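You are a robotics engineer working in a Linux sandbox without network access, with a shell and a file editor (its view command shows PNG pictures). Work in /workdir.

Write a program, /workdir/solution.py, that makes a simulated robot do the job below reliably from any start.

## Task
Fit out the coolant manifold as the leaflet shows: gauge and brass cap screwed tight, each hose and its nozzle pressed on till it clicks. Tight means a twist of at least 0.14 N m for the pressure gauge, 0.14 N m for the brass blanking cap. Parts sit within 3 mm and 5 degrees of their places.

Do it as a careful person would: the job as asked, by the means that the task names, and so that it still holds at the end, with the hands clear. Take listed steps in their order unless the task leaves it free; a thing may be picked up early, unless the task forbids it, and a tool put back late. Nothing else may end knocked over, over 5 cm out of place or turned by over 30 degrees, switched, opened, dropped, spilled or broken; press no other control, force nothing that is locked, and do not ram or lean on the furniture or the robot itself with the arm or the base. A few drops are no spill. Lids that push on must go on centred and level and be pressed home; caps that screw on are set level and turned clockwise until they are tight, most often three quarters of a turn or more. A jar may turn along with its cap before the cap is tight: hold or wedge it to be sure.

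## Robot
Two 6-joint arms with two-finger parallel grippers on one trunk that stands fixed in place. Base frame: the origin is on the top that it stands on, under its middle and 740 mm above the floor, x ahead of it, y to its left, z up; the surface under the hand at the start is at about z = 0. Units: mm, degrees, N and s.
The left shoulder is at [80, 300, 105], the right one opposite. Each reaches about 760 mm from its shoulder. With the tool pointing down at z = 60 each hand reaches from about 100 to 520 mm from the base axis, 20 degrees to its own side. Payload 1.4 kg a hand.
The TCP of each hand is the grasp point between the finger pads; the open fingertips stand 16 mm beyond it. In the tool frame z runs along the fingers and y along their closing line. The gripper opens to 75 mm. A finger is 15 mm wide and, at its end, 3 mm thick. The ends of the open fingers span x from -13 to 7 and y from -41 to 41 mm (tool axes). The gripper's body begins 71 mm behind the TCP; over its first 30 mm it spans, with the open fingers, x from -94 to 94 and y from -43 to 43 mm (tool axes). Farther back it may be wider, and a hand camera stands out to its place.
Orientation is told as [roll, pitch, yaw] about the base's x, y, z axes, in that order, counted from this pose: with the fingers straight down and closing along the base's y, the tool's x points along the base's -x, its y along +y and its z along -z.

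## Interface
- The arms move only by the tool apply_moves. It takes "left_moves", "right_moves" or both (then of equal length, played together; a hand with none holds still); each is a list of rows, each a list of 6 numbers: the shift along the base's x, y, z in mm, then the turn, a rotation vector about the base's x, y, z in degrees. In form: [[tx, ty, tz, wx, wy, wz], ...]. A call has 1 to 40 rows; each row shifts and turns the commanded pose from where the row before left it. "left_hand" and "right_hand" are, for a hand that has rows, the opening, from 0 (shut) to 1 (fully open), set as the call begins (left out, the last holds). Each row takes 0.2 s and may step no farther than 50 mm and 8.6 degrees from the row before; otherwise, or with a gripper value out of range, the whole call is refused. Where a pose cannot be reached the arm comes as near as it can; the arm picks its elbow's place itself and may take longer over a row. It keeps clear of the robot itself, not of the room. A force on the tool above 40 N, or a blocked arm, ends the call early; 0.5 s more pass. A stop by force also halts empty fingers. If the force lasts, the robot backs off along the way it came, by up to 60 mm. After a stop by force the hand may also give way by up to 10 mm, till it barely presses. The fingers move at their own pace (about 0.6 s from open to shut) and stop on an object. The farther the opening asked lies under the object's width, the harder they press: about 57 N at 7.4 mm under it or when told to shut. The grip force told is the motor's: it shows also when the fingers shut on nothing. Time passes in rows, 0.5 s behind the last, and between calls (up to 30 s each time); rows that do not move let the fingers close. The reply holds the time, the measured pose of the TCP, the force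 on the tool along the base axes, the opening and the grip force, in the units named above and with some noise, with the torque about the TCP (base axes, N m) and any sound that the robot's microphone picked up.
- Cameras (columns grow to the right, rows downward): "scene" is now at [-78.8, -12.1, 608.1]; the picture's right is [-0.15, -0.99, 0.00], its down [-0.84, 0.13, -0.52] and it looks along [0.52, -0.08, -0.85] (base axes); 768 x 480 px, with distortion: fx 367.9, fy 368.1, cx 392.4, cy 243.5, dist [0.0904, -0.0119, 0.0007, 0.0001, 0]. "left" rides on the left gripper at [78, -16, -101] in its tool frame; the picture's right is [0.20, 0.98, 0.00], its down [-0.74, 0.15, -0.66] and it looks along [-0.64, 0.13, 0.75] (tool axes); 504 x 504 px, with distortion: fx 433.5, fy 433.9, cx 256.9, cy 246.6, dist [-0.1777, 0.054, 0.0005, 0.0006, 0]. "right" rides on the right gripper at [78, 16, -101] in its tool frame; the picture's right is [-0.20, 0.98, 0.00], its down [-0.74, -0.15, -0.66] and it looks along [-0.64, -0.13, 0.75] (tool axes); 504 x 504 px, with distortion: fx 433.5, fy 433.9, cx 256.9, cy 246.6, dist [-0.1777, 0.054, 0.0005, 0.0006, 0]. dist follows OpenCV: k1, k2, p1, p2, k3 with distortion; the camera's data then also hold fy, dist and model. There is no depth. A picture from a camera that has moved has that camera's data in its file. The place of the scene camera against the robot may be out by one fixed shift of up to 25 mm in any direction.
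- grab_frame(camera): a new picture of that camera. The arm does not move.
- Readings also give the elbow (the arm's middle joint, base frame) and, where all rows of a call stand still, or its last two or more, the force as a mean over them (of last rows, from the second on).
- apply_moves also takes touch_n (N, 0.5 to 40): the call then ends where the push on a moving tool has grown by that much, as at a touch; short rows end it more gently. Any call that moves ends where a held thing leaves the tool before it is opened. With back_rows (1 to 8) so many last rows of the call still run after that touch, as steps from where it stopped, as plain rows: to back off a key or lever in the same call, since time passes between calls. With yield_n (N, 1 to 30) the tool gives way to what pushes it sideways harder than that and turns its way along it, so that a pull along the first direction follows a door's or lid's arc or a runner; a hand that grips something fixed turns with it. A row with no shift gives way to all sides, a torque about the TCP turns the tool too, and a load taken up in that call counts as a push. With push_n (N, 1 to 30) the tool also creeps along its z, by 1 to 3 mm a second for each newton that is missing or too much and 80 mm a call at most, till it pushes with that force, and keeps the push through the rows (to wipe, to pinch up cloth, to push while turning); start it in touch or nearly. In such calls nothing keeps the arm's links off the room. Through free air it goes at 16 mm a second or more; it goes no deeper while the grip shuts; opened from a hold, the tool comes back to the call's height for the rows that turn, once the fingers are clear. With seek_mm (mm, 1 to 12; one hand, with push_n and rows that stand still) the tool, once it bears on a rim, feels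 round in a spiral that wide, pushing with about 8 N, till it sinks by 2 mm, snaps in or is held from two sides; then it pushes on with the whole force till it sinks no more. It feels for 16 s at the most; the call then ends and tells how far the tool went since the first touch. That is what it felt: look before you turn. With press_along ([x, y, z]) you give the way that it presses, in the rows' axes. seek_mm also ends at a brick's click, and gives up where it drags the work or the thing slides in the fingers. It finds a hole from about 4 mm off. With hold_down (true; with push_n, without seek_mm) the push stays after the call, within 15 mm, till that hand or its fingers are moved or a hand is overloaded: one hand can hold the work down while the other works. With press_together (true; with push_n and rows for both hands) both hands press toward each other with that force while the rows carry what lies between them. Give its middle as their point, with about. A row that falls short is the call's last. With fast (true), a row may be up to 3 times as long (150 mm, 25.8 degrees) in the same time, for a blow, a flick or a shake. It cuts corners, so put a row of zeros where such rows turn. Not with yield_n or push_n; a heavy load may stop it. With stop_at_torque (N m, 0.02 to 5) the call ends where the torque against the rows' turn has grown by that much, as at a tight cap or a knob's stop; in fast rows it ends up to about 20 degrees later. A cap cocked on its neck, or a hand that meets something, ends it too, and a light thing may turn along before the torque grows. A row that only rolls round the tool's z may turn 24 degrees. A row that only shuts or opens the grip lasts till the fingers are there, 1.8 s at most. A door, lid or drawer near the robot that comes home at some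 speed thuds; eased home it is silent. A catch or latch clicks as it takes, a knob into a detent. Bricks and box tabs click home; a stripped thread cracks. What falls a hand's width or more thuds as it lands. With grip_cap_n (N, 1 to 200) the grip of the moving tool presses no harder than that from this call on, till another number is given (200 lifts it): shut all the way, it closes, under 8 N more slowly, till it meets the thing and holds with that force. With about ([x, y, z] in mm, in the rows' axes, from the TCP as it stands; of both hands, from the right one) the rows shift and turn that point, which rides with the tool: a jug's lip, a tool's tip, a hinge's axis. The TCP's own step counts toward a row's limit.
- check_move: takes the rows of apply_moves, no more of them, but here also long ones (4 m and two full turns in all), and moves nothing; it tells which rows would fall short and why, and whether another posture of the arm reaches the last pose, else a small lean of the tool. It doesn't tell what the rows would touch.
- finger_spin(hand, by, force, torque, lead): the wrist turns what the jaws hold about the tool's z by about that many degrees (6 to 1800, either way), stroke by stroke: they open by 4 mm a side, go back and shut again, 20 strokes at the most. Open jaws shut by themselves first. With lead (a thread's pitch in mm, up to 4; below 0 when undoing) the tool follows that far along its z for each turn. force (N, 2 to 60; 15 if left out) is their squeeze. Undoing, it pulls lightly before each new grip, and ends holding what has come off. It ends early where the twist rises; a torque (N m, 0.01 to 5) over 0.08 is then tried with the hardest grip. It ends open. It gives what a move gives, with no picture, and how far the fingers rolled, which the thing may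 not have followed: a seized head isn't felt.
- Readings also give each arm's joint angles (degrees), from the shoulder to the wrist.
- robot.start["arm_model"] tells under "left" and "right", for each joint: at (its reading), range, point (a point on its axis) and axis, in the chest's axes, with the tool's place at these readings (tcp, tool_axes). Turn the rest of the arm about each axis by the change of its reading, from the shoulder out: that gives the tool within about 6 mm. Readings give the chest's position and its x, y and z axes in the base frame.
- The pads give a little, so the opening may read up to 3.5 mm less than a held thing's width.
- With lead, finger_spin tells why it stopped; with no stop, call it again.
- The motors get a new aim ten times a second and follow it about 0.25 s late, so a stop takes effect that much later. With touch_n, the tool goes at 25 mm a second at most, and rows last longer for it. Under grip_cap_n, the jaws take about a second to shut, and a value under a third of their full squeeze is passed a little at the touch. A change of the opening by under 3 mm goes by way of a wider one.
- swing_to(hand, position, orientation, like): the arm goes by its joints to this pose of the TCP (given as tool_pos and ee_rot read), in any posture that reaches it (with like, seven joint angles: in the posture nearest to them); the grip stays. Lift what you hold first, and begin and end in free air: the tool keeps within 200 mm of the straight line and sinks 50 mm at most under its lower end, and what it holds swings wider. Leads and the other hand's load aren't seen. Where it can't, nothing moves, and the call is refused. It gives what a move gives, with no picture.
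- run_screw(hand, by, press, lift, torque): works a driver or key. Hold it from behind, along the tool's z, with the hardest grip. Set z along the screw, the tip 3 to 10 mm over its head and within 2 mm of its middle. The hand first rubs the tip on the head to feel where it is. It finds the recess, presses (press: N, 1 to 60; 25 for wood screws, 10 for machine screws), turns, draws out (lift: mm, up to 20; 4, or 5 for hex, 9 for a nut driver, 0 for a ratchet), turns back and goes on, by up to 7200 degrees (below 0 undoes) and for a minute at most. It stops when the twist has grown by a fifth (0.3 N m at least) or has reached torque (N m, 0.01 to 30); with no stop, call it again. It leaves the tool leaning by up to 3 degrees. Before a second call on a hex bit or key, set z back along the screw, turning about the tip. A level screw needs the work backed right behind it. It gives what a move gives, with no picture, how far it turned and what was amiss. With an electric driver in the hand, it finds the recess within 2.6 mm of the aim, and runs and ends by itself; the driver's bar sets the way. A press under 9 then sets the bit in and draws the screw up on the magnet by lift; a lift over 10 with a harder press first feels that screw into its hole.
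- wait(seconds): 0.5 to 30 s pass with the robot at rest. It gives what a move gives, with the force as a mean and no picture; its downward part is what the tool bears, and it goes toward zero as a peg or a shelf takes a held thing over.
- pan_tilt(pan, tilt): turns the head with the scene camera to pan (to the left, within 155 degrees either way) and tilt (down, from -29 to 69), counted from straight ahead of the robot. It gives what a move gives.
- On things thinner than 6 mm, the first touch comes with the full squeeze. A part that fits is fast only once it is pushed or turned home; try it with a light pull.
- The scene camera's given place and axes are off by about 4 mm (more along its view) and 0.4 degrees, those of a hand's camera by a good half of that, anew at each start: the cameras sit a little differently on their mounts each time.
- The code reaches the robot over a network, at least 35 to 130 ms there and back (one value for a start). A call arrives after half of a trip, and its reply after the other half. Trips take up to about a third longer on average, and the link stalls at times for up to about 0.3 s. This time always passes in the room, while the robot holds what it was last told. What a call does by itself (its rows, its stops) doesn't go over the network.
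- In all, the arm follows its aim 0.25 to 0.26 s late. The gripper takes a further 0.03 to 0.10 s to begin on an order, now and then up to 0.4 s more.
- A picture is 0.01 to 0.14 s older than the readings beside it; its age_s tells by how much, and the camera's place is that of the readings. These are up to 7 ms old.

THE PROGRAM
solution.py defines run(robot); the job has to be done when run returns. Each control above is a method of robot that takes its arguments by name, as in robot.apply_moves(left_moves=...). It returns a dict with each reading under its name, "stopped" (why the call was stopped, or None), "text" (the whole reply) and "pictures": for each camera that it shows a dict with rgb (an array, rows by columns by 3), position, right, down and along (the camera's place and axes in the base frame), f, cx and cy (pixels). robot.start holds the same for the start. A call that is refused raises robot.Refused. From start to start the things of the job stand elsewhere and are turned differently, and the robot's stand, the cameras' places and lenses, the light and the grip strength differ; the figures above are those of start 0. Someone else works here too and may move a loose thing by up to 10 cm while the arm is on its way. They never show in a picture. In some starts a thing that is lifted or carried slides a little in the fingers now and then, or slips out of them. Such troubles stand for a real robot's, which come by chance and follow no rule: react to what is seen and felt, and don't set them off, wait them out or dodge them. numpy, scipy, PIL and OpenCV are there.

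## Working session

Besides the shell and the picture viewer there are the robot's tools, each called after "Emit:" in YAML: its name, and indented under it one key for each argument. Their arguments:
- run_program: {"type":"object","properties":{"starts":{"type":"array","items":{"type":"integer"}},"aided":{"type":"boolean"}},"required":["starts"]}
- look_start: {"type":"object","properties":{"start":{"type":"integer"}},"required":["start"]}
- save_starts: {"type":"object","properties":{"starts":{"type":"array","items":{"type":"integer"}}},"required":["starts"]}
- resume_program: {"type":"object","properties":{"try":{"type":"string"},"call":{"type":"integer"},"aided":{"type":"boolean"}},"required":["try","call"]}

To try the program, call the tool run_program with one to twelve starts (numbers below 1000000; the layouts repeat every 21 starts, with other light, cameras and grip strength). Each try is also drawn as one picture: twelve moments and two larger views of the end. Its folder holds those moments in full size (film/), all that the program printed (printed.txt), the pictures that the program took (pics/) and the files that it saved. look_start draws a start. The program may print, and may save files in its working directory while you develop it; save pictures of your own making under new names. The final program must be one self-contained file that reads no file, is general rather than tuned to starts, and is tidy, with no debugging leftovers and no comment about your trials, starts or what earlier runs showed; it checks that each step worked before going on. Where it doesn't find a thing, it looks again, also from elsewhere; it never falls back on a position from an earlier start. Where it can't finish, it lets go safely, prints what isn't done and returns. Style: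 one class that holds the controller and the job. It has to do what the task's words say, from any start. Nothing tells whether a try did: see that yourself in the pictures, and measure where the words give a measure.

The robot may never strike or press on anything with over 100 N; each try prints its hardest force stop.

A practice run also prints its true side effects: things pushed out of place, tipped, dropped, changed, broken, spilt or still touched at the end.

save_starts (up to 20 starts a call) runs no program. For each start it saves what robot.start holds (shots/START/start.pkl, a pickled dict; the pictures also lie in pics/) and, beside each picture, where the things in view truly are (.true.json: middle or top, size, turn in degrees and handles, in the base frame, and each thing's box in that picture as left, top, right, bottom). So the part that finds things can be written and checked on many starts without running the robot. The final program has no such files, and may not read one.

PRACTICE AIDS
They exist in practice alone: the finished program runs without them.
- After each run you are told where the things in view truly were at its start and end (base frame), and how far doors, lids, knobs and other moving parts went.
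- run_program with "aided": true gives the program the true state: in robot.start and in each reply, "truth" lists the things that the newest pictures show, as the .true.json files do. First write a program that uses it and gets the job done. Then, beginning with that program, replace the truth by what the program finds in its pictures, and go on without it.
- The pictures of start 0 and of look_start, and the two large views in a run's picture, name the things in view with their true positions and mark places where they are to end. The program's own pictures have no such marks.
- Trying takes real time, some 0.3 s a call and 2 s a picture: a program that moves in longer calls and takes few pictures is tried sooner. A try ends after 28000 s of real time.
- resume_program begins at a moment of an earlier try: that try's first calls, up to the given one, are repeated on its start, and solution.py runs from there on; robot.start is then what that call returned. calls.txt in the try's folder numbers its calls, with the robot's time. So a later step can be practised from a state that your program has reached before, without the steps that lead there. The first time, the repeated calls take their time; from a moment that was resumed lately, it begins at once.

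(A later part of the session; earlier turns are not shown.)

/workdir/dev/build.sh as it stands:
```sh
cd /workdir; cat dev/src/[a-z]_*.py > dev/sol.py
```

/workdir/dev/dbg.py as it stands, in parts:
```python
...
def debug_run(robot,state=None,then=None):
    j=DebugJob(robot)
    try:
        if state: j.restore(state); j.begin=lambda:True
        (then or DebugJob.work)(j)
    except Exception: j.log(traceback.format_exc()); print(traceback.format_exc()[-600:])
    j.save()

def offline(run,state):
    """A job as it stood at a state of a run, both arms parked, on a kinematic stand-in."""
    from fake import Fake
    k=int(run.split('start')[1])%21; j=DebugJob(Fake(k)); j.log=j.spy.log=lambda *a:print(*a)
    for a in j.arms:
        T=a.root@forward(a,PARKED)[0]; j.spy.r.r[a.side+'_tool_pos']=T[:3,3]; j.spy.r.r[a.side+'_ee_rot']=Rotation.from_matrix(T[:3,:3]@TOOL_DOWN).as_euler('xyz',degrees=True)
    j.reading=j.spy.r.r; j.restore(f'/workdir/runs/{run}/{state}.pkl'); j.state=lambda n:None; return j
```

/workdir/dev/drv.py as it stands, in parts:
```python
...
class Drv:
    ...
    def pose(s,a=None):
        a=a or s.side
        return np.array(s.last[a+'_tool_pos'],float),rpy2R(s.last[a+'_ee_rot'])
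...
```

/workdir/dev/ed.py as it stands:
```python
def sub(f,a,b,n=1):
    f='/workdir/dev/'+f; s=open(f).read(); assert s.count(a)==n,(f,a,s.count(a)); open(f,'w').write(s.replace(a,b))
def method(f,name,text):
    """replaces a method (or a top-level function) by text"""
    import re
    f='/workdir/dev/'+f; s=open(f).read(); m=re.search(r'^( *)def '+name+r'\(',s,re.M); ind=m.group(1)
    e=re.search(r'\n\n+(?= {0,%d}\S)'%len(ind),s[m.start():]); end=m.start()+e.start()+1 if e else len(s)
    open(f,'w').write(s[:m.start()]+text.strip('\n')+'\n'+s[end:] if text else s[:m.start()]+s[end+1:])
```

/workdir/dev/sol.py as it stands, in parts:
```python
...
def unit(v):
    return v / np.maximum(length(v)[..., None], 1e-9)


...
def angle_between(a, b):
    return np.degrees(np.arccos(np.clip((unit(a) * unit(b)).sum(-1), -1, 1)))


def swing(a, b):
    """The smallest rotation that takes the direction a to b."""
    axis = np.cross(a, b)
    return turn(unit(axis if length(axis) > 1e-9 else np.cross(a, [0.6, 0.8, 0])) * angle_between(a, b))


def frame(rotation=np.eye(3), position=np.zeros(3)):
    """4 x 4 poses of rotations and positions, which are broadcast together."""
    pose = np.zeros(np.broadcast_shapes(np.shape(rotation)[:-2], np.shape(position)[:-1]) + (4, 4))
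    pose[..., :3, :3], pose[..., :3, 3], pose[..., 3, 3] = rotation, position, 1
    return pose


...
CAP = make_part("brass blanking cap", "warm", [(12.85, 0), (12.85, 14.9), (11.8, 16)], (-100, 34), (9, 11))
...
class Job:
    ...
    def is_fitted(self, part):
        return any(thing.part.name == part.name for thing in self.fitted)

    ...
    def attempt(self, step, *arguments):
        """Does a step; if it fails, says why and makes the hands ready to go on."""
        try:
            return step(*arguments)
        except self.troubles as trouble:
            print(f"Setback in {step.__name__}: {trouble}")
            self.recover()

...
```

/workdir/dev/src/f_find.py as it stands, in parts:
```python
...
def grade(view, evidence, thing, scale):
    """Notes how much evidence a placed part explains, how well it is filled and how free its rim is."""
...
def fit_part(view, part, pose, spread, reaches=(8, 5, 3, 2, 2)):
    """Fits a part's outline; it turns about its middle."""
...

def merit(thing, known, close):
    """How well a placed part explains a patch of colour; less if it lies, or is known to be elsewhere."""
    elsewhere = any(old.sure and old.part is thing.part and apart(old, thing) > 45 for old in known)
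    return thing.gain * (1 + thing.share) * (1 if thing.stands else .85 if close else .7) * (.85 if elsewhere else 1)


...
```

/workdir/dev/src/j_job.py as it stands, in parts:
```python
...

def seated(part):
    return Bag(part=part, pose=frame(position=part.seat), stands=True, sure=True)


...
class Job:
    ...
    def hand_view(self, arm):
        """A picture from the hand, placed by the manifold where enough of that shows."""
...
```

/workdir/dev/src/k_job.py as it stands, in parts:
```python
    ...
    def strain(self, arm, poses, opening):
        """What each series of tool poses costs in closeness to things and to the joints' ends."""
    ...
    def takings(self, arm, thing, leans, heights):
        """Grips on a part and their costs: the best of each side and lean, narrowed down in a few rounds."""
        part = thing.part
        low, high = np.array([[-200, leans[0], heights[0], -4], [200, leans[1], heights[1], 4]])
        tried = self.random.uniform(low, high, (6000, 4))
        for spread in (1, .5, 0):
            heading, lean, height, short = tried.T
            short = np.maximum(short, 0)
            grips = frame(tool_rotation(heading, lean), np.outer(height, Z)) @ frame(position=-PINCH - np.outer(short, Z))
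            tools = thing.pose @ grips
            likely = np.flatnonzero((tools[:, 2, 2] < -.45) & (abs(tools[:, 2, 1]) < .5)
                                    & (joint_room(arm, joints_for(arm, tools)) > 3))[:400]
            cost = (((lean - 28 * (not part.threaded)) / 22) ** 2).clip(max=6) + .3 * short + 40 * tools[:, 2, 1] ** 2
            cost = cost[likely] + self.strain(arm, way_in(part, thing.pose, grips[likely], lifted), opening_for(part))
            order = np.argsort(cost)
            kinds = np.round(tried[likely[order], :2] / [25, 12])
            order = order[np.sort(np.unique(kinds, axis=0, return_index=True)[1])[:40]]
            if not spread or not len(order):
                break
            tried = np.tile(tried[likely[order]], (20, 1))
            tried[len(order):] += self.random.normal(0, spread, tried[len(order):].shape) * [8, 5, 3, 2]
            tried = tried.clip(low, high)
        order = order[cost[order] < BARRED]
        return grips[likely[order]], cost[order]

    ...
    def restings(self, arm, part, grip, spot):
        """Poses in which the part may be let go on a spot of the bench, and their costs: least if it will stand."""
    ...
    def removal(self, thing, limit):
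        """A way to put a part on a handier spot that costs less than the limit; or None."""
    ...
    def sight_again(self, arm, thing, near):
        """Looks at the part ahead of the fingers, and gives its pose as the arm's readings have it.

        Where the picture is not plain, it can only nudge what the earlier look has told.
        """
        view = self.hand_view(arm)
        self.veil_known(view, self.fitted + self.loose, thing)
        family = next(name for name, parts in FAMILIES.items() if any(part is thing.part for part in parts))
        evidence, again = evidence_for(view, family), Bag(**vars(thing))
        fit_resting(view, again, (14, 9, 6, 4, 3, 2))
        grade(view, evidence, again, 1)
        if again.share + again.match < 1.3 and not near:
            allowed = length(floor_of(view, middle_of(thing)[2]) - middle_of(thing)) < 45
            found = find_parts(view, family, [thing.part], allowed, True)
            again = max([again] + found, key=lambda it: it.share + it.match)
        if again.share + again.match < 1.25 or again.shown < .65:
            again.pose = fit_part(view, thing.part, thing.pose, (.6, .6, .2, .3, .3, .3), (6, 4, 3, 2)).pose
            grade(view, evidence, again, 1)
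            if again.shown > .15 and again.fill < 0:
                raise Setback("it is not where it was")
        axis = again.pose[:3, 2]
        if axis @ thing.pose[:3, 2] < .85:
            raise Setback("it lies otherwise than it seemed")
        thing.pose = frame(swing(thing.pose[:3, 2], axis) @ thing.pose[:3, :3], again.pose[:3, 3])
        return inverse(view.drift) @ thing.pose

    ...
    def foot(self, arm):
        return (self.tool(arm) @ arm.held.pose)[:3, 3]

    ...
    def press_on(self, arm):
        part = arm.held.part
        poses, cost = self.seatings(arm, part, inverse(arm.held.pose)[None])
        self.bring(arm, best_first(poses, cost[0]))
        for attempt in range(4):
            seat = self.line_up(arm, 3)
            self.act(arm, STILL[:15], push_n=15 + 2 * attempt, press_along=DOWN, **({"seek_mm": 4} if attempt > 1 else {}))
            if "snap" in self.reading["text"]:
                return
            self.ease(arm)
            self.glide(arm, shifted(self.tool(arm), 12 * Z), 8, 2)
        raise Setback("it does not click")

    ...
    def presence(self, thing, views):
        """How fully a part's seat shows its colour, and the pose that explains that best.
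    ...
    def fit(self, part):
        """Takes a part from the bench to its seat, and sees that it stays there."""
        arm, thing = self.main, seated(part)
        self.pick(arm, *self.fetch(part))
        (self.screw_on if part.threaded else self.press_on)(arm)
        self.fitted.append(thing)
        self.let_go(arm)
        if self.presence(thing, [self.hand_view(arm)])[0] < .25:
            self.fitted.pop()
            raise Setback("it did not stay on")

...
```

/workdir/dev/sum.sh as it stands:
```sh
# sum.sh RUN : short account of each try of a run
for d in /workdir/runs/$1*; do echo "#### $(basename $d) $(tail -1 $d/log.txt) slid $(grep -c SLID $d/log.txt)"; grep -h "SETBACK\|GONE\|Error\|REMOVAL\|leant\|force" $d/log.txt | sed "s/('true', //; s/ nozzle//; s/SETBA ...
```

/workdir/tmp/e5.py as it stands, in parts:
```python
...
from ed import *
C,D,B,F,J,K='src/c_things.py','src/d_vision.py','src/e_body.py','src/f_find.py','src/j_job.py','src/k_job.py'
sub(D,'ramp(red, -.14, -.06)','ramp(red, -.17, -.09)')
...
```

```bash
cd /workdir; sh dev/sum.sh 031_start1/ 30 | cut -c1-200; grep -B42 -m1 "does not go on" runs/031_start4/log.txt | cut -c1-220
```

```text
#### calls.txt  slid 
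turned

#### film  slid 
turned

#### film.png  slid 
turned

#### log.txt  slid 
turned

#### pics  slid 
turned

#### printed.txt  slid 
turned

#### solution.py  slid 
turned

#### st127.pkl  slid 
turned

#### st145.pkl  slid 
turned

#### st147.pkl  slid 
turned

#### st182.pkl  slid 
turned

#### st21.pkl  slid 
turned

#### st210.pkl  slid 
turned

#### st235.pkl  slid 
turned

#### st264.pkl  slid 
turned

#### st296.pkl  slid 
turned

#### st298.pkl  slid 
turned

#### st328.pkl  slid 
turned

#### st354.pkl  slid 
turned

#### st384.pkl  slid 
turned

#### st407.pkl  slid 
turned

#### st409.pkl  slid 
turned

#### st434.pkl  slid 
turned

#### st458.pkl  slid 
turned

#### st460.pkl  slid 
turned

#### st583.pkl  slid 
turned

#### st589.pkl  slid 
turned

#### st595.pkl  slid 
turned

#### st601.pkl  slid 
turned

#### st607.pkl  slid 
turned

#### st613.pkl  slid 
turned

#### st652.pkl  slid 
turned

#### st691.pkl  slid 
turned

#### st722.pkl  slid 
turned

#### st762.pkl  slid 
turned

#### st801.pkl  slid 
turned

#### st821.pkl  slid 
turned

#### st833.pkl  slid 
turned

#### views.pkl  slid 
turned

  629 r 4  t 993.5 p [ -1.5 100.1  84.1] up [0.4 0. ] F [-1.  -0.6 -1.4] M [0.0, -0.02, 0.04] o 38.6 58.3 
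630 view 133 right - 
   hold 51 1.00 52 [-0.1  0.3  0.3] [0. 0. 0.] foot [ -1.2 101.2  48.6] ('true', [289.0, -117.0, 64.0], 0, 156.0)
  631 r 1  t 994.6 p [ 0.  99.5 81.7] up [-0.1 -0. ] F [2.3 2.  0.2] M [0.01, 0.02, -0.03] o 38.6 58.1 
  632 r 1  t 995.4 p [-1.3 99.4 78.9] up [0.1 0.1] F [ 1.2  0.3 -1.1] M [-0.02, 0.0, -0.03] o 38.6 58.2 
  633 r 1  t 996.2 p [-1.2 98.5 79.5] up [0.1 0.1] F [ 0.8  0.2 -0.9] M [0.02, -0.02, 0.02] o 38.6 58.4 
  634 r 1  t 997.0 p [-0.7 98.5 79.3] up [0.1 0. ] F [-0.2  1.1 -0.2] M [-0.01, 0.03, 0.01] o 38.6 58.2 
  635 r 1  t 997.8 p [-0.6 98.5 79.3] up [ 0.5 -0.2] F [-1.   0.1 -1.5] M [-0.02, -0.02, -0.01] o 38.6 58.0 
  636 r 1  t 998.6 p [-0.5 98.5 79.5] up [ 0.2 -0.1] F [-1.2 -0.5 -0.9] M [0.01, 0.02, -0.05] o 38.6 58.5 
637 view 134 right - 
   hold 51 1.00 52 [-0.1  0.4  0.3] [0. 0. 0.] foot [ -0.2 100.2  43.6] ('true', [289.0, -118.0, 59.0], 0, 157.0)
  638 r 12 {'push_n': 5, 'press_along': [0, 0, -1]} t 1001.8 p [  0.5 100.2  78.1] up [-0.3 -0.6] F [1.6 2.  5.5] M [-0.01, 0.02, -0.03] o 38.6 58.4 
  639 r 3  t 1003.0 p [  0.4 100.6  78.3] up [-0.1 -0.1] F [-1.7 -0.3 -0.7] M [0.02, 0.02, 0.02] o 38.6 57.7 
  640 r 4  t 1004.4 p [  1.1 101.3  85.9] up [-0.1 -0.1] F [ 0.3 -0.5 -1.2] M [-0.03, -0.03, -0.02] o 38.6 57.9 
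641 view 135 right - 
   hold 51 1.00 52 [-0.1  0.3  0.3] [0. 0. 0.] foot [  2.  102.6  50.1] ('true', [292.0, -116.0, 66.0], 1, 156.0)
  642 r 1  t 1005.4 p [ 0.1 99.3 82.1] up [0.3 0.1] F [-0.4 -0.5 -0.7] M [0.0, -0.01, -0.02] o 38.6 58.0 
  643 r 1  t 1006.3 p [-1.1 99.2 79.4] up [0.  0.2] F [2.1 1.3 0. ] M [-0.01, 0.01, 0.04] o 38.6 58.0 
  644 r 1  t 1007.1 p [-1.7 98.2 79.3] up [0.3 0.1] F [-0.2 -1.2 -1.2] M [0.01, 0.01, 0.03] o 38.6 58.0 
  645 r 1  t 1007.9 p [-1.3 97.8 79.4] up [0.2 0. ] F [ 0.6  0.5 -0.7] M [-0.01, 0.02, 0.03] o 38.6 58.5 
  646 r 1  t 1008.7 p [ 0.5 98.6 80.8] up [-0.2 -0.2] F [ 1.3  0.9 -2.6] M [0.02, 0.0, 0.0] o 38.6 58.0 
  647 r 1  t 1009.5 p [-0.4 99.  80.8] up [-0.  -0.1] F [-0.4 -0.2 -1. ] M [0.02, 0.02, 0.0] o 38.6 58.5 
648 view 136 right - 
   hold 51 1.00 52 [-0.1  0.3  0.3] [0. 0. 0.] foot [  0.1 100.3  44.7] ('true', [290.0, -118.0, 60.0], 1, 157.0)
  649 r 12 {'push_n': 5, 'press_along': [0, 0, -1], 'seek_mm': 4} t 1027.1 p [ -0.3 100.7  78.1] up [-1.9  0.2] F [-1.1 -1.5  5.5] M [-0.03, -0.02, -0.03] o 38.6 57.7 ['the right tool went since the first touch: [-0.4, 0
  650 r 4  t 1028.5 p [  0.5 100.3  78.1] up [-0.2  0. ] F [-0.2 -1.5  4.1] M [0.0, 0.0, 0.01] o 38.6 58.8 
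  651 r 3  t 1029.7 p [ 0.6 99.9 78.3] up [-0.1 -0.1] F [-1.1 -2.4  0.9] M [-0.01, -0.02, 0.0] o 38.6 58.0 
  652 r 4  t 1031.2 p [ -2.9 101.3  84.3] up [ 1.1 -0.5] F [-1.1 -0.6 -1.4] M [0.02, -0.04, -0.01] o 38.6 58.0 
653 view 137 right - 
   hold 51 1.00 52 [-0.   0.3  0.4] [-0.  0.  0.] foot [ -3.1 103.   48.3] ('true', [288.0, -116.0, 64.0], 1, 157.0)
  654 r 1  t 1032.2 p [ -1.6 100.4  79.9] up [ 0.7 -0.3] F [ 0.2 -0.2 -0.4] M [0.0, 0.02, 0.0] o 38.6 58.3 
  655 r 1  t 1033.0 p [-1.  99.5 80. ] up [ 0.6 -0.2] F [ 0.4  0.6 -1.1] M [0.0, -0.03, 0.01] o 38.6 58.3 
  656 r 1  t 1033.8 p [-0.5 97.9 79.2] up [0.  0.4] F [ 0.5  0.5 -0.3] M [0.01, 0.03, -0.02] o 38.6 58.0 
  657 r 1  t 1034.6 p [ 0.1 97.7 80.9] up [-0.  -0.1] F [ 0.8 -0.1 -1.2] M [-0.03, 0.0, 0.1] o 38.6 57.6 
  658 r 1  t 1035.4 p [ 0.1 98.1 80.8] up [-0.1 -0.1] F [0.5 0.1 0. ] M [0.0, 0.02, -0.01] o 38.6 58.2 
  659 r 1  t 1036.2 p [-0.7 99.1 81.1] up [0.  0.1] F [-1.8 -1.1 -1.7] M [0.03, 0.01, 0.02] o 38.6 58.1 
660 view 138 right - 
   hold 51 1.00 52 [-0.   0.3  0.4] [0. 0. 0.] foot [ -0.1 100.3  45.7] ('true', [290.0, -119.0, 61.0], 1, 157.0)
  661 r 12 {'push_n': 5, 'press_along': [0, 0, -1], 'seek_mm': 4} t 1053.8 p [  0.5 100.5  77.7] up [-0.7  0.5] F [-1.1 -0.2  5.5] M [0.0, 0.03, 0.04] o 38.6 57.7 ['the right tool went since the first touch: [-0.1, 0.0, 
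  662 r 3  t 1055.0 p [  0.8 100.1  78. ] up [-0.3  0.1] F [-1.6 -0.9  2.4] M [-0.05, -0.02, 0.01] o 38.6 57.9 
  663 r 3  t 1056.2 p [  0.6 100.2  78. ] up [-0.3  0.1] F [-1.3 -1.   1.5] M [-0.05, -0.01, 0.02] o 38.6 57.7 
  664 r 4  t 1057.6 p [ -0.5 102.5  83.1] up [ 0.8 -0.6] F [-0.1  0.  -0.5] M [-0.06, -0.04, -0.03] o 38.6 57.9 
SETBACK Setback('it does not go on its nipple')tail: cannot open '/workdir/runs/031_start1/calls.txt/log.txt' for reading: Not a directory
grep: /workdir/runs/031_start1/calls.txt/log.txt: Not a directory
grep: /workdir/runs/031_start1/calls.txt/log.txt: Not a directory
grep: /workdir/runs/031_start1/calls.txt/log.txt: Not a directory
grep: /workdir/runs/031_start1/calls.txt/log.txt: Not a directory
tail: cannot open '/workdir/runs/031_start1/calls.txt/printed.txt' for reading: Not a directory
tail: cannot open '/workdir/runs/031_start1/film/log.txt' for reading: No such file or directory
grep: /workdir/runs/031_start1/film/log.txt: No such file or directory
grep: /workdir/runs/031_start1/film/log.txt: No such file or directory
grep: /workdir/runs/031_start1/film/log.txt: No such file or directory
grep: /workdir/runs/031_start1/film/log.txt: No such file or directory
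tail: cannot open '/workdir/runs/031_start1/film/printed.txt' for reading: No such file or directory
tail: cannot open '/workdir/runs/031_start1/film.png/log.txt' for reading: Not a directory
grep: /workdir/runs/031_start1/film.png/log.txt: Not a directory
grep: /workdir/runs/031_start1/film.png/log.txt: Not a directory
grep: /workdir/runs/031_start1/film.png/log.txt: Not a directory
grep: /workdir/runs/031_start1/film.png/log.txt: Not a directory
tail: cannot open '/workdir/runs/031_start1/film.png/printed.txt' for reading: Not a directory
tail: cannot open '/workdir/runs/031_start1/log.txt/log.txt' for reading: Not a directory
grep: /workdir/runs/031_start1/log.txt/log.txt: Not a directory
grep: /workdir/runs/031_start1/log.txt/log.txt: Not a directory
grep: /workdir/runs/031_start1/log.txt/log.txt: Not a directory
grep: /workdir/runs/031_start1/log.txt/log.txt: Not a directory
tail: cannot open '/workdir/runs/031_start1/log.txt/printed.txt' for reading: Not a directory
tail: cannot open '/workdir/runs/031_start1/pics/log.txt' for reading: No such file or directory
grep: /workdir/runs/031_start1/pics/log.txt: No such file or directory
grep: /workdir/runs/031_start1/pics/log.txt: No such file or directory
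grep: /workdir/runs/031_start1/pics/log.txt: No such file or directory
grep: /workdir/runs/031_start1/pics/log.txt: No such file or directory
tail: cannot open '/workdir/runs/031_start1/pics/printed.txt' for reading: No such file or directory
tail: cannot open '/workdir/runs/031_start1/printed.txt/log.txt' for reading: Not a directory
grep: /workdir/runs/031_start1/printed.txt/log.txt: Not a directory
grep: /workdir/runs/031_start1/printed.txt/log.txt: Not a directory
grep: /workdir/runs/031_start1/printed.txt/log.txt: Not a directory
grep: /workdir/runs/031_start1/printed.txt/log.txt: Not a directory
tail: cannot open '/workdir/runs/031_start1/printed.txt/printed.txt' for reading: Not a directory
tail: cannot open '/workdir/runs/031_start1/solution.py/log.txt' for reading: Not a directory
grep: /workdir/runs/031_start1/solution.py/log.txt: Not a directory
grep: /workdir/runs/031_start1/solution.py/log.txt: Not a directory
grep: /workdir/runs/031_start1/solution.py/log.txt: Not a directory
grep: /workdir/runs/031_start1/solution.py/log.txt: Not a directory
tail: cannot open '/workdir/runs/031_start1/solution.py/printed.txt' for reading: Not a directory
tail: cannot open '/workdir/runs/031_start1/st127.pkl/log.txt' for reading: Not a directory
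grep: /workdir/runs/031_start1/st127.pkl/log.txt: Not a directory
grep: /workdir/runs/031_start1/st127.pkl/log.txt: Not a directory
grep: /workdir/runs/031_start1/st127.pkl/log.txt: Not a directory
grep: /workdir/runs/031_start1/st127.pkl/log.txt: Not a directory
tail: cannot open '/workdir/runs/031_start1/st127.pkl/printed.txt' for reading: Not a directory
tail: cannot open '/workdir/runs/031_start1/st145.pkl/log.txt' for reading: Not a directory
grep: /workdir/runs/031_start1/st145.pkl/log.txt: Not a directory
grep: /workdir/runs/031_start1/st145.pkl/log.txt: Not a directory
grep: /workdir/runs/031_start1/st145.pkl/log.txt: Not a directory
grep: /workdir/runs/031_start1/st145.pkl/log.txt: Not a directory
tail: cannot open '/workdir/runs/031_start1/st145.pkl/printed.txt' for reading: Not a directory
tail: cannot open '/workdir/runs/031_start1/st147.pkl/log.txt' for reading: Not a directory
grep: /workdir/runs/031_start1/st147.pkl/log.txt: Not a directory
grep: /workdir/runs/031_start1/st147.pkl/log.txt: Not a directory
grep: /workdir/runs/031_start1/st147.pkl/log.txt: Not a directory
grep: /workdir/runs/031_start1/st147.pkl/log.txt: Not a directory
tail: cannot open '/workdir/runs/031_start1/st147.pkl/printed.txt' for reading: Not a directory
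tail: cannot open '/workdir/runs/031_start1/st182.pkl/log.txt' for reading: Not a directory
grep: /workdir/runs/031_start1/st182.pkl/log.txt: Not a directory
grep: /workdir/runs/031_start1/st182.pkl/log.txt: Not a directory
grep: /workdir/runs/031_start1/st182.pkl/log.txt: Not a directory
grep: /workdir/runs/031_start1/st182.pkl/log.txt: Not a directory
tail: cannot open '/workdir/runs/031_start1/st182.pkl/printed.txt' for reading: Not a directory
tail: cannot open '/workdir/runs/031_start1/st21.pkl/log.txt' for reading: Not a directory
grep: /workdir/runs/031_start1/st21.pkl/log.txt: Not a directory
grep: /workdir/runs/031_start1/st21.pkl/log.txt: Not a directory
grep: /workdir/runs/031_start1/st21.pkl/log.txt: Not a directory
grep: /workdir/runs/031_start1/st21.pkl/log.txt: Not a directory
tail: cannot open '/workdir/runs/031_start1/st21.pkl/printed.txt' for reading: Not a directory
tail: cannot open '/workdir/runs/031_start1/st210.pkl/log.txt' for reading: Not a directory
grep: /workdir/runs/031_start1/st210.pkl/log.txt: Not a directory
grep: /workdir/runs/031_start1/st210.pkl/log.txt: Not a directory
grep: /workdir/runs/031_start1/st210.pkl/log.txt: Not a directory
grep: /workdir/runs/031_start1/st210.pkl/log.txt: Not a directory
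tail: cannot open '/workdir/runs/031_start1/st210.pkl/printed.txt' for reading: Not a directory
tail: cannot open '/workdir/runs/031_start1/st235.pkl/log.txt' for reading: Not a directory
grep: /workdir/runs/031_start1/st235.pkl/log.txt: Not a directory
grep: /workdir/runs/031_start1/st235.pkl/log.txt: Not a directory
grep: /workdir/runs/031_start1/st235.pkl/log.txt: Not a directory
grep: /workdir/runs/031_start1/st235.pkl/log.txt: Not a directory
tail: cannot open '/workdir/runs/031_start1/st235.pkl/printed.txt' for reading: Not a directory
tail: cannot open '/workdir/runs/031_start1/st264.pkl/log.txt' for reading: Not a directory
grep: /workdir/runs/031_start1/st264.pkl/log.txt: Not a directory
grep: /workdir/runs/031_start1/st264.pkl/log.txt: Not a directory
grep: /workdir/runs/031_start1/st264.pkl/log.txt: Not a directory
grep: /workdir/runs/031_start1/st264.pkl/log.txt: Not a directory
tail: cannot open '/workdir/runs/031_start1/st264.pkl/printed.txt' for reading: Not a directory
tail: cannot open '/workdir/runs/031_start1/st296.pkl/log.txt' for reading: Not a directory
grep: /workdir/runs/031_start1/st296.pkl/log.txt: Not a directory
grep: /workdir/runs/031_start1/st296.pkl/log.txt: Not a directory
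grep: /workdir/runs/031_start1/st296.pkl/log.txt: Not a directory
grep: /workdir/runs/031_start1/st296.pkl/log.txt: Not a directory
tail: cannot open '/workdir/runs/031_start1/st296.pkl/printed.txt' for reading: Not a directory
tail: cannot open '/workdir/runs/031_start1/st298.pkl/log.txt' for reading: Not a directory
grep: /workdir/runs/031_start1/st298.pkl/log.txt: Not a directory
grep: /workdir/runs/031_start1/st298.pkl/log.txt: Not a directory
grep: /workdir/runs/031_start1/st298.pkl/log.txt: Not a directory
grep: /workdir/runs/031_start1/st298.pkl/log.txt: Not a directory
tail: cannot open '/workdir/runs/031_start1/st298.pkl/printed.txt' for reading: Not a directory
tail: cannot open '/workdir/runs/031_start1/st328.pkl/log.txt' for reading: Not a directory
grep: /workdir/runs/031_start1/st328.pkl/log.txt: Not a directory
grep: /workdir/runs/031_start1/st328.pkl/log.txt: Not a directory
grep: /workdir/runs/031_start1/st328.pkl/log.txt: Not a directory
grep: /workdir/runs/031_start1/st328.pkl/log.txt: Not a directory
tail: cannot open '/workdir/runs/031_start1/st328.pkl/printed.txt' for reading: Not a directory
tail: cannot open '/workdir/runs/031_start1/st354.pkl/log.txt' for reading: Not a directory
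grep: /workdir/runs/031_start1/st354.pkl/log.txt: Not a directory
grep: /workdir/runs/031_start1/st354.pkl/log.txt: Not a directory
grep: /workdir/runs/031_start1/st354.pkl/log.txt: Not a directory
grep: /workdir/runs/031_start1/st354.pkl/log.txt: Not a directory
tail: cannot open '/workdir/runs/031_start1/st354.pkl/printed.txt' for reading: Not a directory
tail: cannot open '/workdir/runs/031_start1/st384.pkl/log.txt' for reading: Not a directory
grep: /workdir/runs/031_start1/st384.pkl/log.txt: Not a directory
grep: /workdir/runs/031_start1/st384.pkl/log.txt: Not a directory
grep: /workdir/runs/031_start1/st384.pkl/log.txt: Not a directory
grep: /workdir/runs/031_start1/st384.pkl/log.txt: Not a directory
tail: cannot open '/workdir/runs/031_start1/st384.pkl/printed.txt' for reading: Not a directory
tail: cannot open '/workdir/runs/031_start1/st407.pkl/log.txt' for reading: Not a directory
grep: /workdir/runs/031_start1/st407.pkl/log.txt: Not a directory
grep: /workdir/runs/031_start1/st407.pkl/log.txt: Not a directory
grep: /workdir/runs/031_start1/st407.pkl/log.txt: Not a directory
grep: /workdir/runs/031_start1/st407.pkl/log.txt: Not a directory
tail: cannot open '/workdir/runs/031_start1/st407.pkl/printed.txt' for reading: Not a directory
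tail: cannot open '/workdir/runs/031_start1/st409.pkl/log.txt' for reading: Not a directory
grep: /workdir/runs/031_start1/st409.pkl/log.txt: Not a directory
grep: /workdir/runs/031_start1/st409.pkl/log.txt: Not a directory
grep: /workdir/runs/031_start1/st409.pkl/log.txt: Not a directory
grep: /workdir/runs/031_start1/st409.pkl/log.txt: Not a directory
tail: cannot open '/workdir/runs/031_start1/st409.pkl/printed.txt' for reading: Not a directory
tail: cannot open '/workdir/runs/031_start1/st434.pkl/log.txt' for reading: Not a directory
grep: /workdir/runs/031_start1/st434.pkl/log.txt: Not a directory
grep: /workdir/runs/031_start1/st434.pkl/log.txt: Not a directory
grep: /workdir/runs/031_start1/st434.pkl/log.txt: Not a directory
grep: /workdir/runs/031_start1/st434.pkl/log.txt: Not a directory
tail: cannot open '/workdir/runs/031_start1/st434.pkl/printed.txt' for reading: Not a directory
tail: cannot open '/workdir/runs/031_start1/st458.pkl/log.txt' for reading: Not a directory
grep: /workdir/runs/031_start1/st458.pkl/log.txt: Not a directory
grep: /workdir/runs/031_start1/st458.pkl/log.txt: Not a directory
grep: /workdir/runs/031_start1/st458.pkl/log.txt: Not a directory
grep: /workdir/runs/031_start1/st458.pkl/log.txt: Not a directory
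tail: cannot open '/workdir/runs/031_start1/st458.pkl/printed.txt' for reading: Not a directory
tail: cannot open '/workdir/runs/031_start1/st460.pkl/log.txt' for reading: Not a directory
grep: /workdir/runs/031_start1/st460.pkl/log.txt: Not a directory
grep: /workdir/runs/031_start1/st460.pkl/log.txt: Not a directory
grep: /workdir/runs/031_start1/st460.pkl/log.txt: Not a directory
grep: /workdir/runs/031_start1/st460.pkl/log.txt: Not a directory
tail: cannot open '/workdir/runs/031_start1/st460.pkl/printed.txt' for reading: Not a directory
tail: cannot open '/workdir/runs/031_start1/st583.pkl/log.txt' for reading: Not a directory
grep: /workdir/runs/031_start1/st583.pkl/log.txt: Not a directory
grep: /workdir/runs/031_start1/st583.pkl/log.txt: Not a directory
grep: /workdir/runs/031_start1/st583.pkl/log.txt: Not a directory
grep: /workdir/runs/031_start1/st583.pkl/log.txt: Not a directory
tail: cannot open '/workdir/runs/031_start1/st583.pkl/printed.txt' for reading: Not a directory
tail: cannot open '/workdir/runs/031_start1/st589.pkl/log.txt' for reading: Not a directory
grep: /workdir/runs/031_start1/st589.pkl/log.txt: Not a directory
grep: /workdir/runs/031_start1/st589.pkl/log.txt: Not a directory
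grep: /workdir/runs/031_start1/st589.pkl/log.txt: Not a directory
grep: /workdir/runs/031_start1/st589.pkl/log.txt: Not a directory
tail: cannot open '/workdir/runs/031_start1/st589.pkl/printed.txt' for reading: Not a directory
tail: cannot open '/workdir/runs/031_start1/st595.pkl/log.txt' for reading: Not a directory
grep: /workdir/runs/031_start1/st595.pkl/log.txt: Not a directory
grep: /workdir/runs/031_start1/st595.pkl/log.txt: Not a directory
grep: /workdir/runs/031_start1/st595.pkl/log.txt: Not a directory
grep: /workdir/runs/031_start1/st595.pkl/log.txt: Not a directory
tail: cannot open '/workdir/runs/031_start1/st595.pkl/printed.txt' for reading: Not a directory
tail: cannot open '/workdir/runs/031_start1/st601.pkl/log.txt' for reading: Not a directory
grep: /workdir/runs/031_start1/st601.pkl/log.txt: Not a directory
grep: /workdir/runs/031_start1/st601.pkl/log.txt: Not a directory
grep: /workdir/runs/031_start1/st601.pkl/log.txt: Not a directory
grep: /workdir/runs/031_start1/st601.pkl/log.txt: Not a directory
tail: cannot open '/workdir/runs/031_start1/st601.pkl/printed.txt' for reading: Not a directory
tail: cannot open '/workdir/runs/031_start1/st607.pkl/log.txt' for reading: Not a directory
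grep: /workdir/runs/031_start1/st607.pkl/log.txt: Not a directory
grep: /workdir/runs/031_start1/st607.pkl/log.txt: Not a directory
grep: /workdir/runs/031_start1/st607.pkl/log.txt: Not a directory
grep: /workdir/runs/031_start1/st607.pkl/log.txt: Not a directory
tail: cannot open '/workdir/runs/031_start1/st607.pkl/printed.txt' for reading: Not a directory
tail: cannot open '/workdir/runs/031_start1/st613.pkl/log.txt' for reading: Not a directory
grep: /workdir/runs/031_start1/st613.pkl/log.txt: Not a directory
grep: /workdir/runs/031_start1/st613.pkl/log.txt: Not a directory
grep: /workdir/runs/031_start1/st613.pkl/log.txt: Not a directory
grep: /workdir/runs/031_start1/st613.pkl/log.txt: Not a directory
tail: cannot open '/workdir/runs/031_start1/st613.pkl/printed.txt' for reading: Not a directory
tail: cannot open '/workdir/runs/031_start1/st652.pkl/log.txt' for reading: Not a directory
grep: /workdir/runs/031_start1/st652.pkl/log.txt: Not a directory
grep: /workdir/runs/031_start1/st652.pkl/log.txt: Not a directory
grep: /workdir/runs/031_start1/st652.pkl/log.txt: Not a directory
grep: /workdir/runs/031_start1/st652.pkl/log.txt: Not a directory
tail: cannot open '/workdir/runs/031_start1/st652.pkl/printed.txt' for reading: Not a directory
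tail: cannot open '/workdir/runs/031_start1/st691.pkl/log.txt' for reading: Not a directory
grep: /workdir/runs/031_start1/st691.pkl/log.txt: Not a directory
grep: /workdir/runs/031_start1/st691.pkl/log.txt: Not a directory
grep: /workdir/runs/031_start1/st691.pkl/log.txt: Not a directory
grep: /workdir/runs/031_start1/st691.pkl/log.txt: Not a directory
tail: cannot open '/workdir/runs/031_start1/st691.pkl/printed.txt' for reading: Not a directory
tail: cannot open '/workdir/runs/031_start1/st722.pkl/log.txt' for reading: Not a directory
grep: /workdir/runs/031_start1/st722.pkl/log.txt: Not a directory
grep: /workdir/runs/031_start1/st722.pkl/log.txt: Not a directory
grep: /workdir/runs/031_start1/st722.pkl/log.txt: Not a directory
grep: /workdir/runs/031_start1/st722.pkl/log.txt: Not a directory
tail: cannot open '/workdir/runs/031_start1/st722.pkl/printed.txt' for reading: Not a directory
tail: cannot open '/workdir/runs/031_start1/st762.pkl/log.txt' for reading: Not a directory
grep: /workdir/runs/031_start1/st762.pkl/log.txt: Not a directory
grep: /workdir/runs/031_start1/st762.pkl/log.txt: Not a directory
grep: /workdir/runs/031_start1/st762.pkl/log.txt: Not a directory
grep: /workdir/runs/031_start1/st762.pkl/log.txt: Not a directory
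tail: cannot open '/workdir/runs/031_start1/st762.pkl/printed.txt' for reading: Not a directory
tail: cannot open '/workdir/runs/031_start1/st801.pkl/log.txt' for reading: Not a directory
grep: /workdir/runs/031_start1/st801.pkl/log.txt: Not a directory
grep: /workdir/runs/031_start1/st801.pkl/log.txt: Not a directory
grep: /workdir/runs/031_start1/st801.pkl/log.txt: Not a directory
grep: /workdir/runs/031_start1/st801.pkl/log.txt: Not a directory
tail: cannot open '/workdir/runs/031_start1/st801.pkl/printed.txt' for reading: Not a directory
tail: cannot open '/workdir/runs/031_start1/st821.pkl/log.txt' for reading: Not a directory
grep: /workdir/runs/031_start1/st821.pkl/log.txt: Not a directory
grep: /workdir/runs/031_start1/st821.pkl/log.txt: Not a directory
grep: /workdir/runs/031_start1/st821.pkl/log.txt: Not a directory
grep: /workdir/runs/031_start1/st821.pkl/log.txt: Not a directory
tail: cannot open '/workdir/runs/031_start1/st821.pkl/printed.txt' for reading: Not a directory
tail: cannot open '/workdir/runs/031_start1/st833.pkl/log.txt' for reading: Not a directory
grep: /workdir/runs/031_start1/st833.pkl/log.txt: Not a directory
grep: /workdir/runs/031_start1/st833.pkl/log.txt: Not a directory
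grep: /workdir/runs/031_start1/st833.pkl/log.txt: Not a directory
grep: /workdir/runs/031_start1/st833.pkl/log.txt: Not a directory
tail: cannot open '/workdir/runs/031_start1/st833.pkl/printed.txt' for reading: Not a directory
tail: cannot open '/workdir/runs/031_start1/views.pkl/log.txt' for reading: Not a directory
grep: /workdir/runs/031_start1/views.pkl/log.txt: Not a directory
grep: /workdir/runs/031_start1/views.pkl/log.txt: Not a directory
grep: /workdir/runs/031_start1/views.pkl/log.txt: Not a directory
grep: /workdir/runs/031_start1/views.pkl/log.txt: Not a directory
tail: cannot open '/workdir/runs/031_start1/views.pkl/printed.txt' for reading: Not a directory
```

```bash
cd /workdir; sed -i 's#for d in /workdir/runs/$1\*; do#for d in $(ls -d /workdir/runs/$1 /workdir/runs/$1_* 2>/dev/null); do#' dev/sum.sh; sh dev/sum.sh 031_start1 30 | cut -c1-200; grep -E "LOCATE|SETBACK|DIRECT|REMOVAL|SET DOWN|grasped|SLID" runs/031_start1/log.txt | cut -c1-170 | head -70
```

```text
#### 031_start1 real time 1384 cpu 233 MB 353 slid 1
      1 REMOVAL BRAS(80,-23|1.8) right 13 lean 30 h 14 to [-129.8   44.     0. ] 6.3s
      1 ('it slipped out of the fingers')
      1 REMOVAL BRAS~179(68,33|1.8) right 13 lean -151 h 6 to [-132.9   27.5    0. ] 9.7s
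      1 REMOVAL BRAS~179(-135,29|1.8) right 16 lean -180 h 5 to [-211.4   91.     0. ] 9.2s
      1 REMOVAL BRAS~179(-209,91|1.8) right 16 lean -180 h 5 to [-134.8   28.     0. ] 10.3s
      1 REMOVAL BRAS~179(-135,29|1.8) right 16 lean 180 h 5 to [-157.3  121.4    0. ] 12.3s
      1 REMOVAL BRAS~179(-159,124|1.8) right 16 lean 179 h 5 to [-263.5   95.7    0. ] 25.6s
      1 REMOVAL BRAS~179(-159,124|1.8) right 16 lean 180 h 5 to [-257.3   98.3    0. ] 30.7s
      1 REMOVAL BRAS~179(-159,124|1.8) right 16 lean 177 h 5 to [-269.8   98.2    0. ] 27.2s
      1 REMOVAL NEED(88,-82|1.9) right 15 lean 30 h 13 to [ -42.7 -316.7    0. ] 35.0s
      1 ('no hand can get at it')
      1 REMOVAL BRAS~179(-159,124|1.8) right 16 lean 177 h 5 to [-250.4   93.5    0. ] 20.2s
      1 REMOVAL BRAS~179(-252,91|1.6) right 16 lean 177 h 5 to [-157.7  123.9    0. ] 15.5s
      1 REMOVAL BRAS~179(-156,125|1.8) right 16 lean 180 h 5 to [-249.7  104.9    0. ] 13.2s
      1 REMOVAL BRAS~179(-250,105|1.8) right 16 lean -180 h 5 to [-156.2   89.3    0. ] 11.8s
      1 ('it slipped out of the fingers')
      1 REMOVAL BRAS~179(-247,101|1.6) right 16 lean -180 h 5 to [-163.2   56.2    0. ] 11.0s
      1 REMOVAL BRAS~179(-163,58|1.8) right 16 lean 178 h 5 to [-248.5  104.3    0. ] 9.4s
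      1 ('it slipped out of the fingers')
      1 ('no free way')
turned 1080 1102
needle [-0.1  0. ] [340, -220, 154], 0 shower [0.9 0.5] [340, -178, 122], 1 wide [0.3 0.4] [340, -262, 92], 0
The manifold is fitted out.
==== LOCATE pressure gauge
DIRECT PRES(-153,177|1.8) 12 cost 1.1 lean 0 h 26 1.6s
   grasped lean 0 h 26
   SLID 16 0.31 56 [-1.8  8.5  0.1] [-1.8  8.5  0.1] foot [-153.7  175.7   31.7] ('true', [187.0, -44.0, 46.0], 0, -103.0)
==== LOCATE brass blanking cap
DIRECT BRAS(80,-23|1.8) 0 cost 100.0  0.6s
REMOVAL BRAS(80,-23|1.8) right 13 lean 30 h 14 to [-129.8   44.     0. ] 6.3s
   grasped lean 30 h 14
SETBACK Setback('it slipped out of the fingers')
==== LOCATE brass blanking cap
DIRECT BRAS~179(68,33|1.8) 0 cost 100.0  0.0s
REMOVAL BRAS~179(68,33|1.8) right 13 lean -151 h 6 to [-132.9   27.5    0. ] 9.7s
   grasped lean -151 h 6
SET DOWN BRAS~174(-133,28|1.5)
==== LOCATE brass blanking cap
DIRECT BRAS~179(-135,29|1.8) 0 cost 100.0  0.0s
REMOVAL BRAS~179(-135,29|1.8) right 16 lean -180 h 5 to [-211.4   91.     0. ] 9.2s
   grasped lean -180 h 5
SET DOWN BRAS~180(-211,91|1.5)
==== LOCATE brass blanking cap
DIRECT BRAS~179(-209,91|1.8) 0 cost 100.0  0.0s
REMOVAL BRAS~179(-209,91|1.8) right 16 lean -180 h 5 to [-134.8   28.     0. ] 10.3s
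   grasped lean -180 h 5
SET DOWN BRAS~180(-135,28|1.5)
==== LOCATE brass blanking cap
DIRECT BRAS~179(-135,29|1.8) 0 cost 100.0  0.0s
REMOVAL BRAS~179(-135,29|1.8) right 16 lean 180 h 5 to [-157.3  121.4    0. ] 12.3s
   grasped lean 180 h 5
SET DOWN BRAS~180(-157,121|1.5)
==== LOCATE brass blanking cap
DIRECT BRAS~179(-159,124|1.8) 0 cost 100.0  0.0s
DIRECT BRAS~179(-159,124|1.8) 0 cost 100.0  0.0s
REMOVAL BRAS~179(-159,124|1.8) right 16 lean 179 h 5 to [-263.5   95.7    0. ] 25.6s
DIRECT BRAS~179(-159,124|1.8) 0 cost 100.0  0.0s
REMOVAL BRAS~179(-159,124|1.8) right 16 lean 180 h 5 to [-257.3   98.3    0. ] 30.7s
DIRECT BRAS~179(-159,124|1.8) 0 cost 100.0  0.0s
REMOVAL BRAS~179(-159,124|1.8) right 16 lean 177 h 5 to [-269.8   98.2    0. ] 27.2s
REMOVAL NEED(88,-82|1.9) right 15 lean 30 h 13 to [ -42.7 -316.7    0. ] 35.0s
   grasped lean 30 h 13
SET DOWN NEED(-44,-316|1.5)
SETBACK Setback('no hand can get at it')
==== LOCATE brass blanking cap
DIRECT BRAS~179(-159,124|1.8) 0 cost 100.0  0.0s
REMOVAL BRAS~179(-159,124|1.8) right 16 lean 177 h 5 to [-250.4   93.5    0. ] 20.2s
   grasped lean 177 h 5
SET DOWN BRAS~174(-250,93|1.5)
==== LOCATE brass blanking cap
DIRECT BRAS~179(-252,91|1.6) 0 cost 100.0  0.0s
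REMOVAL BRAS~179(-252,91|1.6) right 16 lean 177 h 5 to [-157.7  123.9    0. ] 15.5s
   grasped lean 177 h 5
SET DOWN BRAS~174(-158,124|1.5)
==== LOCATE brass blanking cap
DIRECT BRAS~179(-156,125|1.8) 0 cost 100.0  0.0s
REMOVAL BRAS~179(-156,125|1.8) right 16 lean 180 h 5 to [-249.7  104.9    0. ] 13.2s
   grasped lean 180 h 5
SET DOWN BRAS~174(-250,105|1.5)
==== LOCATE brass blanking cap
DIRECT BRAS~179(-250,105|1.8) 0 cost 100.0  0.0s
REMOVAL BRAS~179(-250,105|1.8) right 16 lean -180 h 5 to [-156.2   89.3    0. ] 11.8s
   grasped lean -180 h 5
SETBACK Setback('it slipped out of the fingers')
==== LOCATE brass blanking cap
DIRECT BRAS~179(-247,101|1.6) 0 cost 100.0  0.0s
REMOVAL BRAS~179(-247,101|1.6) right 16 lean -180 h 5 to [-163.2   56.2    0. ] 11.0s
   grasped lean -180 h 5
SET DOWN BRAS~180(-163,56|1.5)
==== LOCATE brass blanking cap
DIRECT BRAS~179(-163,58|1.8) 0 cost 100.0  0.0s
REMOVAL BRAS~179(-163,58|1.8) right 16 lean 178 h 5 to [-248.5  104.3    0. ] 9.4s
   grasped lean 178 h 5
```

```bash
cd /workdir/dev; python3 - <<'E'
from ed import *
f='src/k_job.py'
sub(f,"        if self.presence(thing, [self.hand_view(arm)])[0] < .25:","        if not part.threaded and self.presence(thing, [self.hand_view(arm)])[0] < .25:")
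sub(f,"""        if again.share + again.match < 1.3 and not near:
""","""        if clarity(again) < 1.3 and not near:
""")
sub(f,"again = max([again] + found, key=lambda it: it.share + it.match)","again = max([again] + found, key=clarity)")
sub(f,"""        if again.share + again.match < 1.25 or again.shown < .65:
            again.pose = fit_part(view, thing.part, thing.pose, (.6, .6, .2, .3, .3, .3), (6, 4, 3, 2)).pose
            grade(view, evidence, again, 1)
            if again.shown > .15 and again.fill < 0:
""","""        if clarity(again) < 1.25 or again.shown < .65:
            fit = fit_part(view, thing.part, thing.pose, (.6, .6, .2, .3, .3, .3), (6, 4, 3, 2))
            again.pose = fit.pose
            grade(view, evidence, again, 1)
            if again.shown > .15 and again.fill < 0 and fit.share < .5:
""")
sub('src/f_find.py',"def merit(",'''def clarity(thing):
    """How plainly a fitted part shows. A full outline will do alone, as colours fade in the hand's shadow."""
    return max(thing.share + thing.match, 1.5 * thing.share)


def merit(''')
sub(f,"""**({"seek_mm": 4} if attempt > 1 else {}))
            if self.foot""","""**seeking(attempt))
            if self.foot""")
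sub(f,"""**({"seek_mm": 4} if attempt > 1 else {}))
            if "snap\"""","""**seeking(attempt))
            if "snap\"""")
sub('src/j_job.py',"def seated(part):",'''def seeking(attempt):
    """After two misses, the tool feels round for the seat, ever wider."""
    return {"seek_mm": 3 * attempt - 1} if attempt > 1 else {}


def seated(part):''')
sub(f,"""            cost = cost[likely] + self.strain(""","""            cost += abs(lean) / 3 * (part.threaded and thing.pose[2, 2] < .9)
            cost = cost[likely] + self.strain(""")
E
sh build.sh; cat t32.py; grep -n "STATE" ../runs/031_start1/log.txt | head -8
```

```text
from dbg import *
def show(run,st,part):
    j=offline(run,st); t=[x for x in j.loose if x.part is part]; t=max(t,key=lambda x:x.score); t.sure=True
    L=j.log; j.log=lambda *a: L(*a) if 'spot' not in a[0] else None
    print('#####',run,st,[t.part.name[:4] for t in j.fitted]); g,c=j.direct(t)
    if c>15: j.removal(t,c-8)
if __name__=='__main__':
    show('028_start12','st454',CAP); show('028_start13','st434',NEEDLE); show('028_start13','st267',NEEDLE); show('029_start14','st441',CAP); show('029_start17','st509',NEEDLE); show('028_start19','st504',SHORT_HOSE); show('028_start19','st205',CAP)
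17:STATE st21.pkl call 21
141:STATE st127.pkl call 127
173:STATE st145.pkl call 145
177:STATE st147.pkl call 147
228:STATE st182.pkl call 182
272:STATE st210.pkl call 210
313:STATE st235.pkl call 235
358:STATE st264.pkl call 264
```

```bash
cd /workdir/dev; python3 - <<'E'
from ed import *
f='src/k_job.py'
sub(f,"""            cost += abs(lean) / 3 * (part.threaded and thing.pose[2, 2] < .9)
""","""            cost += part.threaded * (tilt > 25) * np.maximum(abs(lean) - tilt + 45, 0) / 3
""")
sub(f,"""        part = thing.part
        low, high = np.array(""","""        part, tilt = thing.part, angle_between(thing.pose[:3, 2], Z)
        low, high = np.array(""")
E
sh build.sh; cat > t41.py <<'E'
from t32 import *
for st in ('st182','st210'):
    j=offline('031_start1',st); t=[x for x in j.loose if x.part is CAP][0]; t.sure=True
    L=j.log; j.log=lambda *a: L(*a) if 'spot' not in a[0] else None
    for step in range(3):
        m=j.removal(t,92)
        if not m: break
        poses,cost=j.restings(m.arm,CAP,m.grips[0],m.spot); P=poses[cost.argmin()]; tilt=angle_between(P[:3,2],Z); print('release tilt',tilt,'cost',cost.min(),'falls',CAP.falls_to[int(tilt)])
        r=CAP.falls_to[int(tilt)]
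        if r==0: break
        ax=unit(P[:3,2]*[1,1,0])*np.sin(np.radians(r))+Z*np.cos(np.radians(r))
        t.pose=frame(swing(Z,ax),m.spot+CAP.foot[r]*Z-ax*[1,1,0]*8); t.stands=False
E
python3 t41.py
```

```text
REMOVAL BRAS~174(-133,28|1.5) right 16 lean 140 h 6 to [-198.5   98.2    0. ] 10.7s
release tilt 96.0 cost 33.28258470467479 falls 90
REMOVAL BRAS~90(-199,98|1.5) right 16 lean 57 h 11 to [-134.9   22.3    0. ] 9.3s
release tilt 11.999999999999988 cost 0.9375415343686415 falls 0
REMOVAL BRAS~180(-211,91|1.5) right 16 lean 147 h 6 to [-102.8 -305.1    0. ] 9.2s
release tilt 102.0 cost 31.172205614750215 falls 90
REMOVAL BRAS~90(-103,-305|1.5) right 16 lean 70 h 9 to [-198.4 -308.7    0. ] 7.1s
release tilt 24.000000000000004 cost 2.6382274091055806 falls 0
```

```bash
cd /workdir; cat dev/tip.py; cat > solution.py <<'E'
import sys; sys.path.insert(0,'/workdir/dev')
from dbg import *
def only_cap(j):
    for _ in range(4):
        if not j.is_fitted(CAP): j.attempt(j.fit,CAP)
def run(robot): debug_run(robot,'/workdir/runs/031_start1/st182.pkl',only_cap)
E
```

```text
from dbg import *
def tip(j,part,tilt,least=0):
    """practice only: lets a part go at this tilt over a free spot"""
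    arm=j.main; t=j.locate(part); g,c=j.takings(arm,t,(25,45),part.hold)
    if not len(g): g,c=j.takings(arm,t,(-60,60),part.hold)
    j.pick(arm,t,g); grip=inverse(arm.held.pose); r=np.random.default_rng(1)
    spots=list(j.free_spots(np.array([-120,0,0.]))); n=6000
    sp=np.array(spots)[r.integers(0,len(spots),n)]; h=least+r.uniform(0,1,n)**2*200
    R=turn(np.outer(r.uniform(0,360,n),Z))@turn(np.outer(r.choice([-tilt,tilt],n),unit(grip[:3,1]*[1,1,0])))
    P=frame(R,sp+np.outer(h+part.foot[tilt]+3,Z)); T=P@grip; q=joints_for(arm,T); ok=np.flatnonzero(joint_room(arm,q)>5)
    ok=ok[j.gaps(arm,q[ok],j.hand(arm)+[0,0,0,0]).min(-1)>3]; ok=ok[np.argsort(h[ok])]
    i=ok[j.travel(arm,q[ok])]; j.log('TIP',part.name,tilt,'from',h[i],'at',sp[i])
    j.act(arm,STILL[:2],opening_for(part)); arm.held=None; j.glide(arm,j.tool(arm)@frame(position=-50*Z),8,2)
    return sp[i]
def look(j,part):
    j.survey(); t=j.spy.truth[NAMES[part.name]]; c=carry(j.toworld(j.main),[t['centre']])[0]; j.log('TRUE',t,c); j.tag=part.name
    for a in range(0,360,72):
        with suppress(Setback): v=j.look_at(c,towards=turn(a*Z)@X); j.note(v.found)
    j.tag=None; return c
def gather(j):
    j.begin(); k=int(abs(j.robot.start['left_tool_pos'][0])*10)
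    for part in (GAUGE,CAP):
        try:
            tip(j,part,TILTS(j,part)); c=look(j,part); j.loose=[t for t in j.loose if apart(t,standing(part,c))>40]+[standing(WIDE if part is CAP else SHOWER,c*[1,1,0])]; j.loose[-1].sure=False
        except Setback as e: j.log('SETBACK',e); j.recover()
def TILTS(j,part):
    k=int(os.path.basename(os.getcwd()).split('start')[-1]) if 'start' in os.path.basename(os.getcwd()) else int(np.random.default_rng(int(abs(j.robot.start['left_tool_pos'][0])*100)).integers(9))
    return [150,95,60][k%3] if part is GAUGE else [150,95,150][k%3]
```

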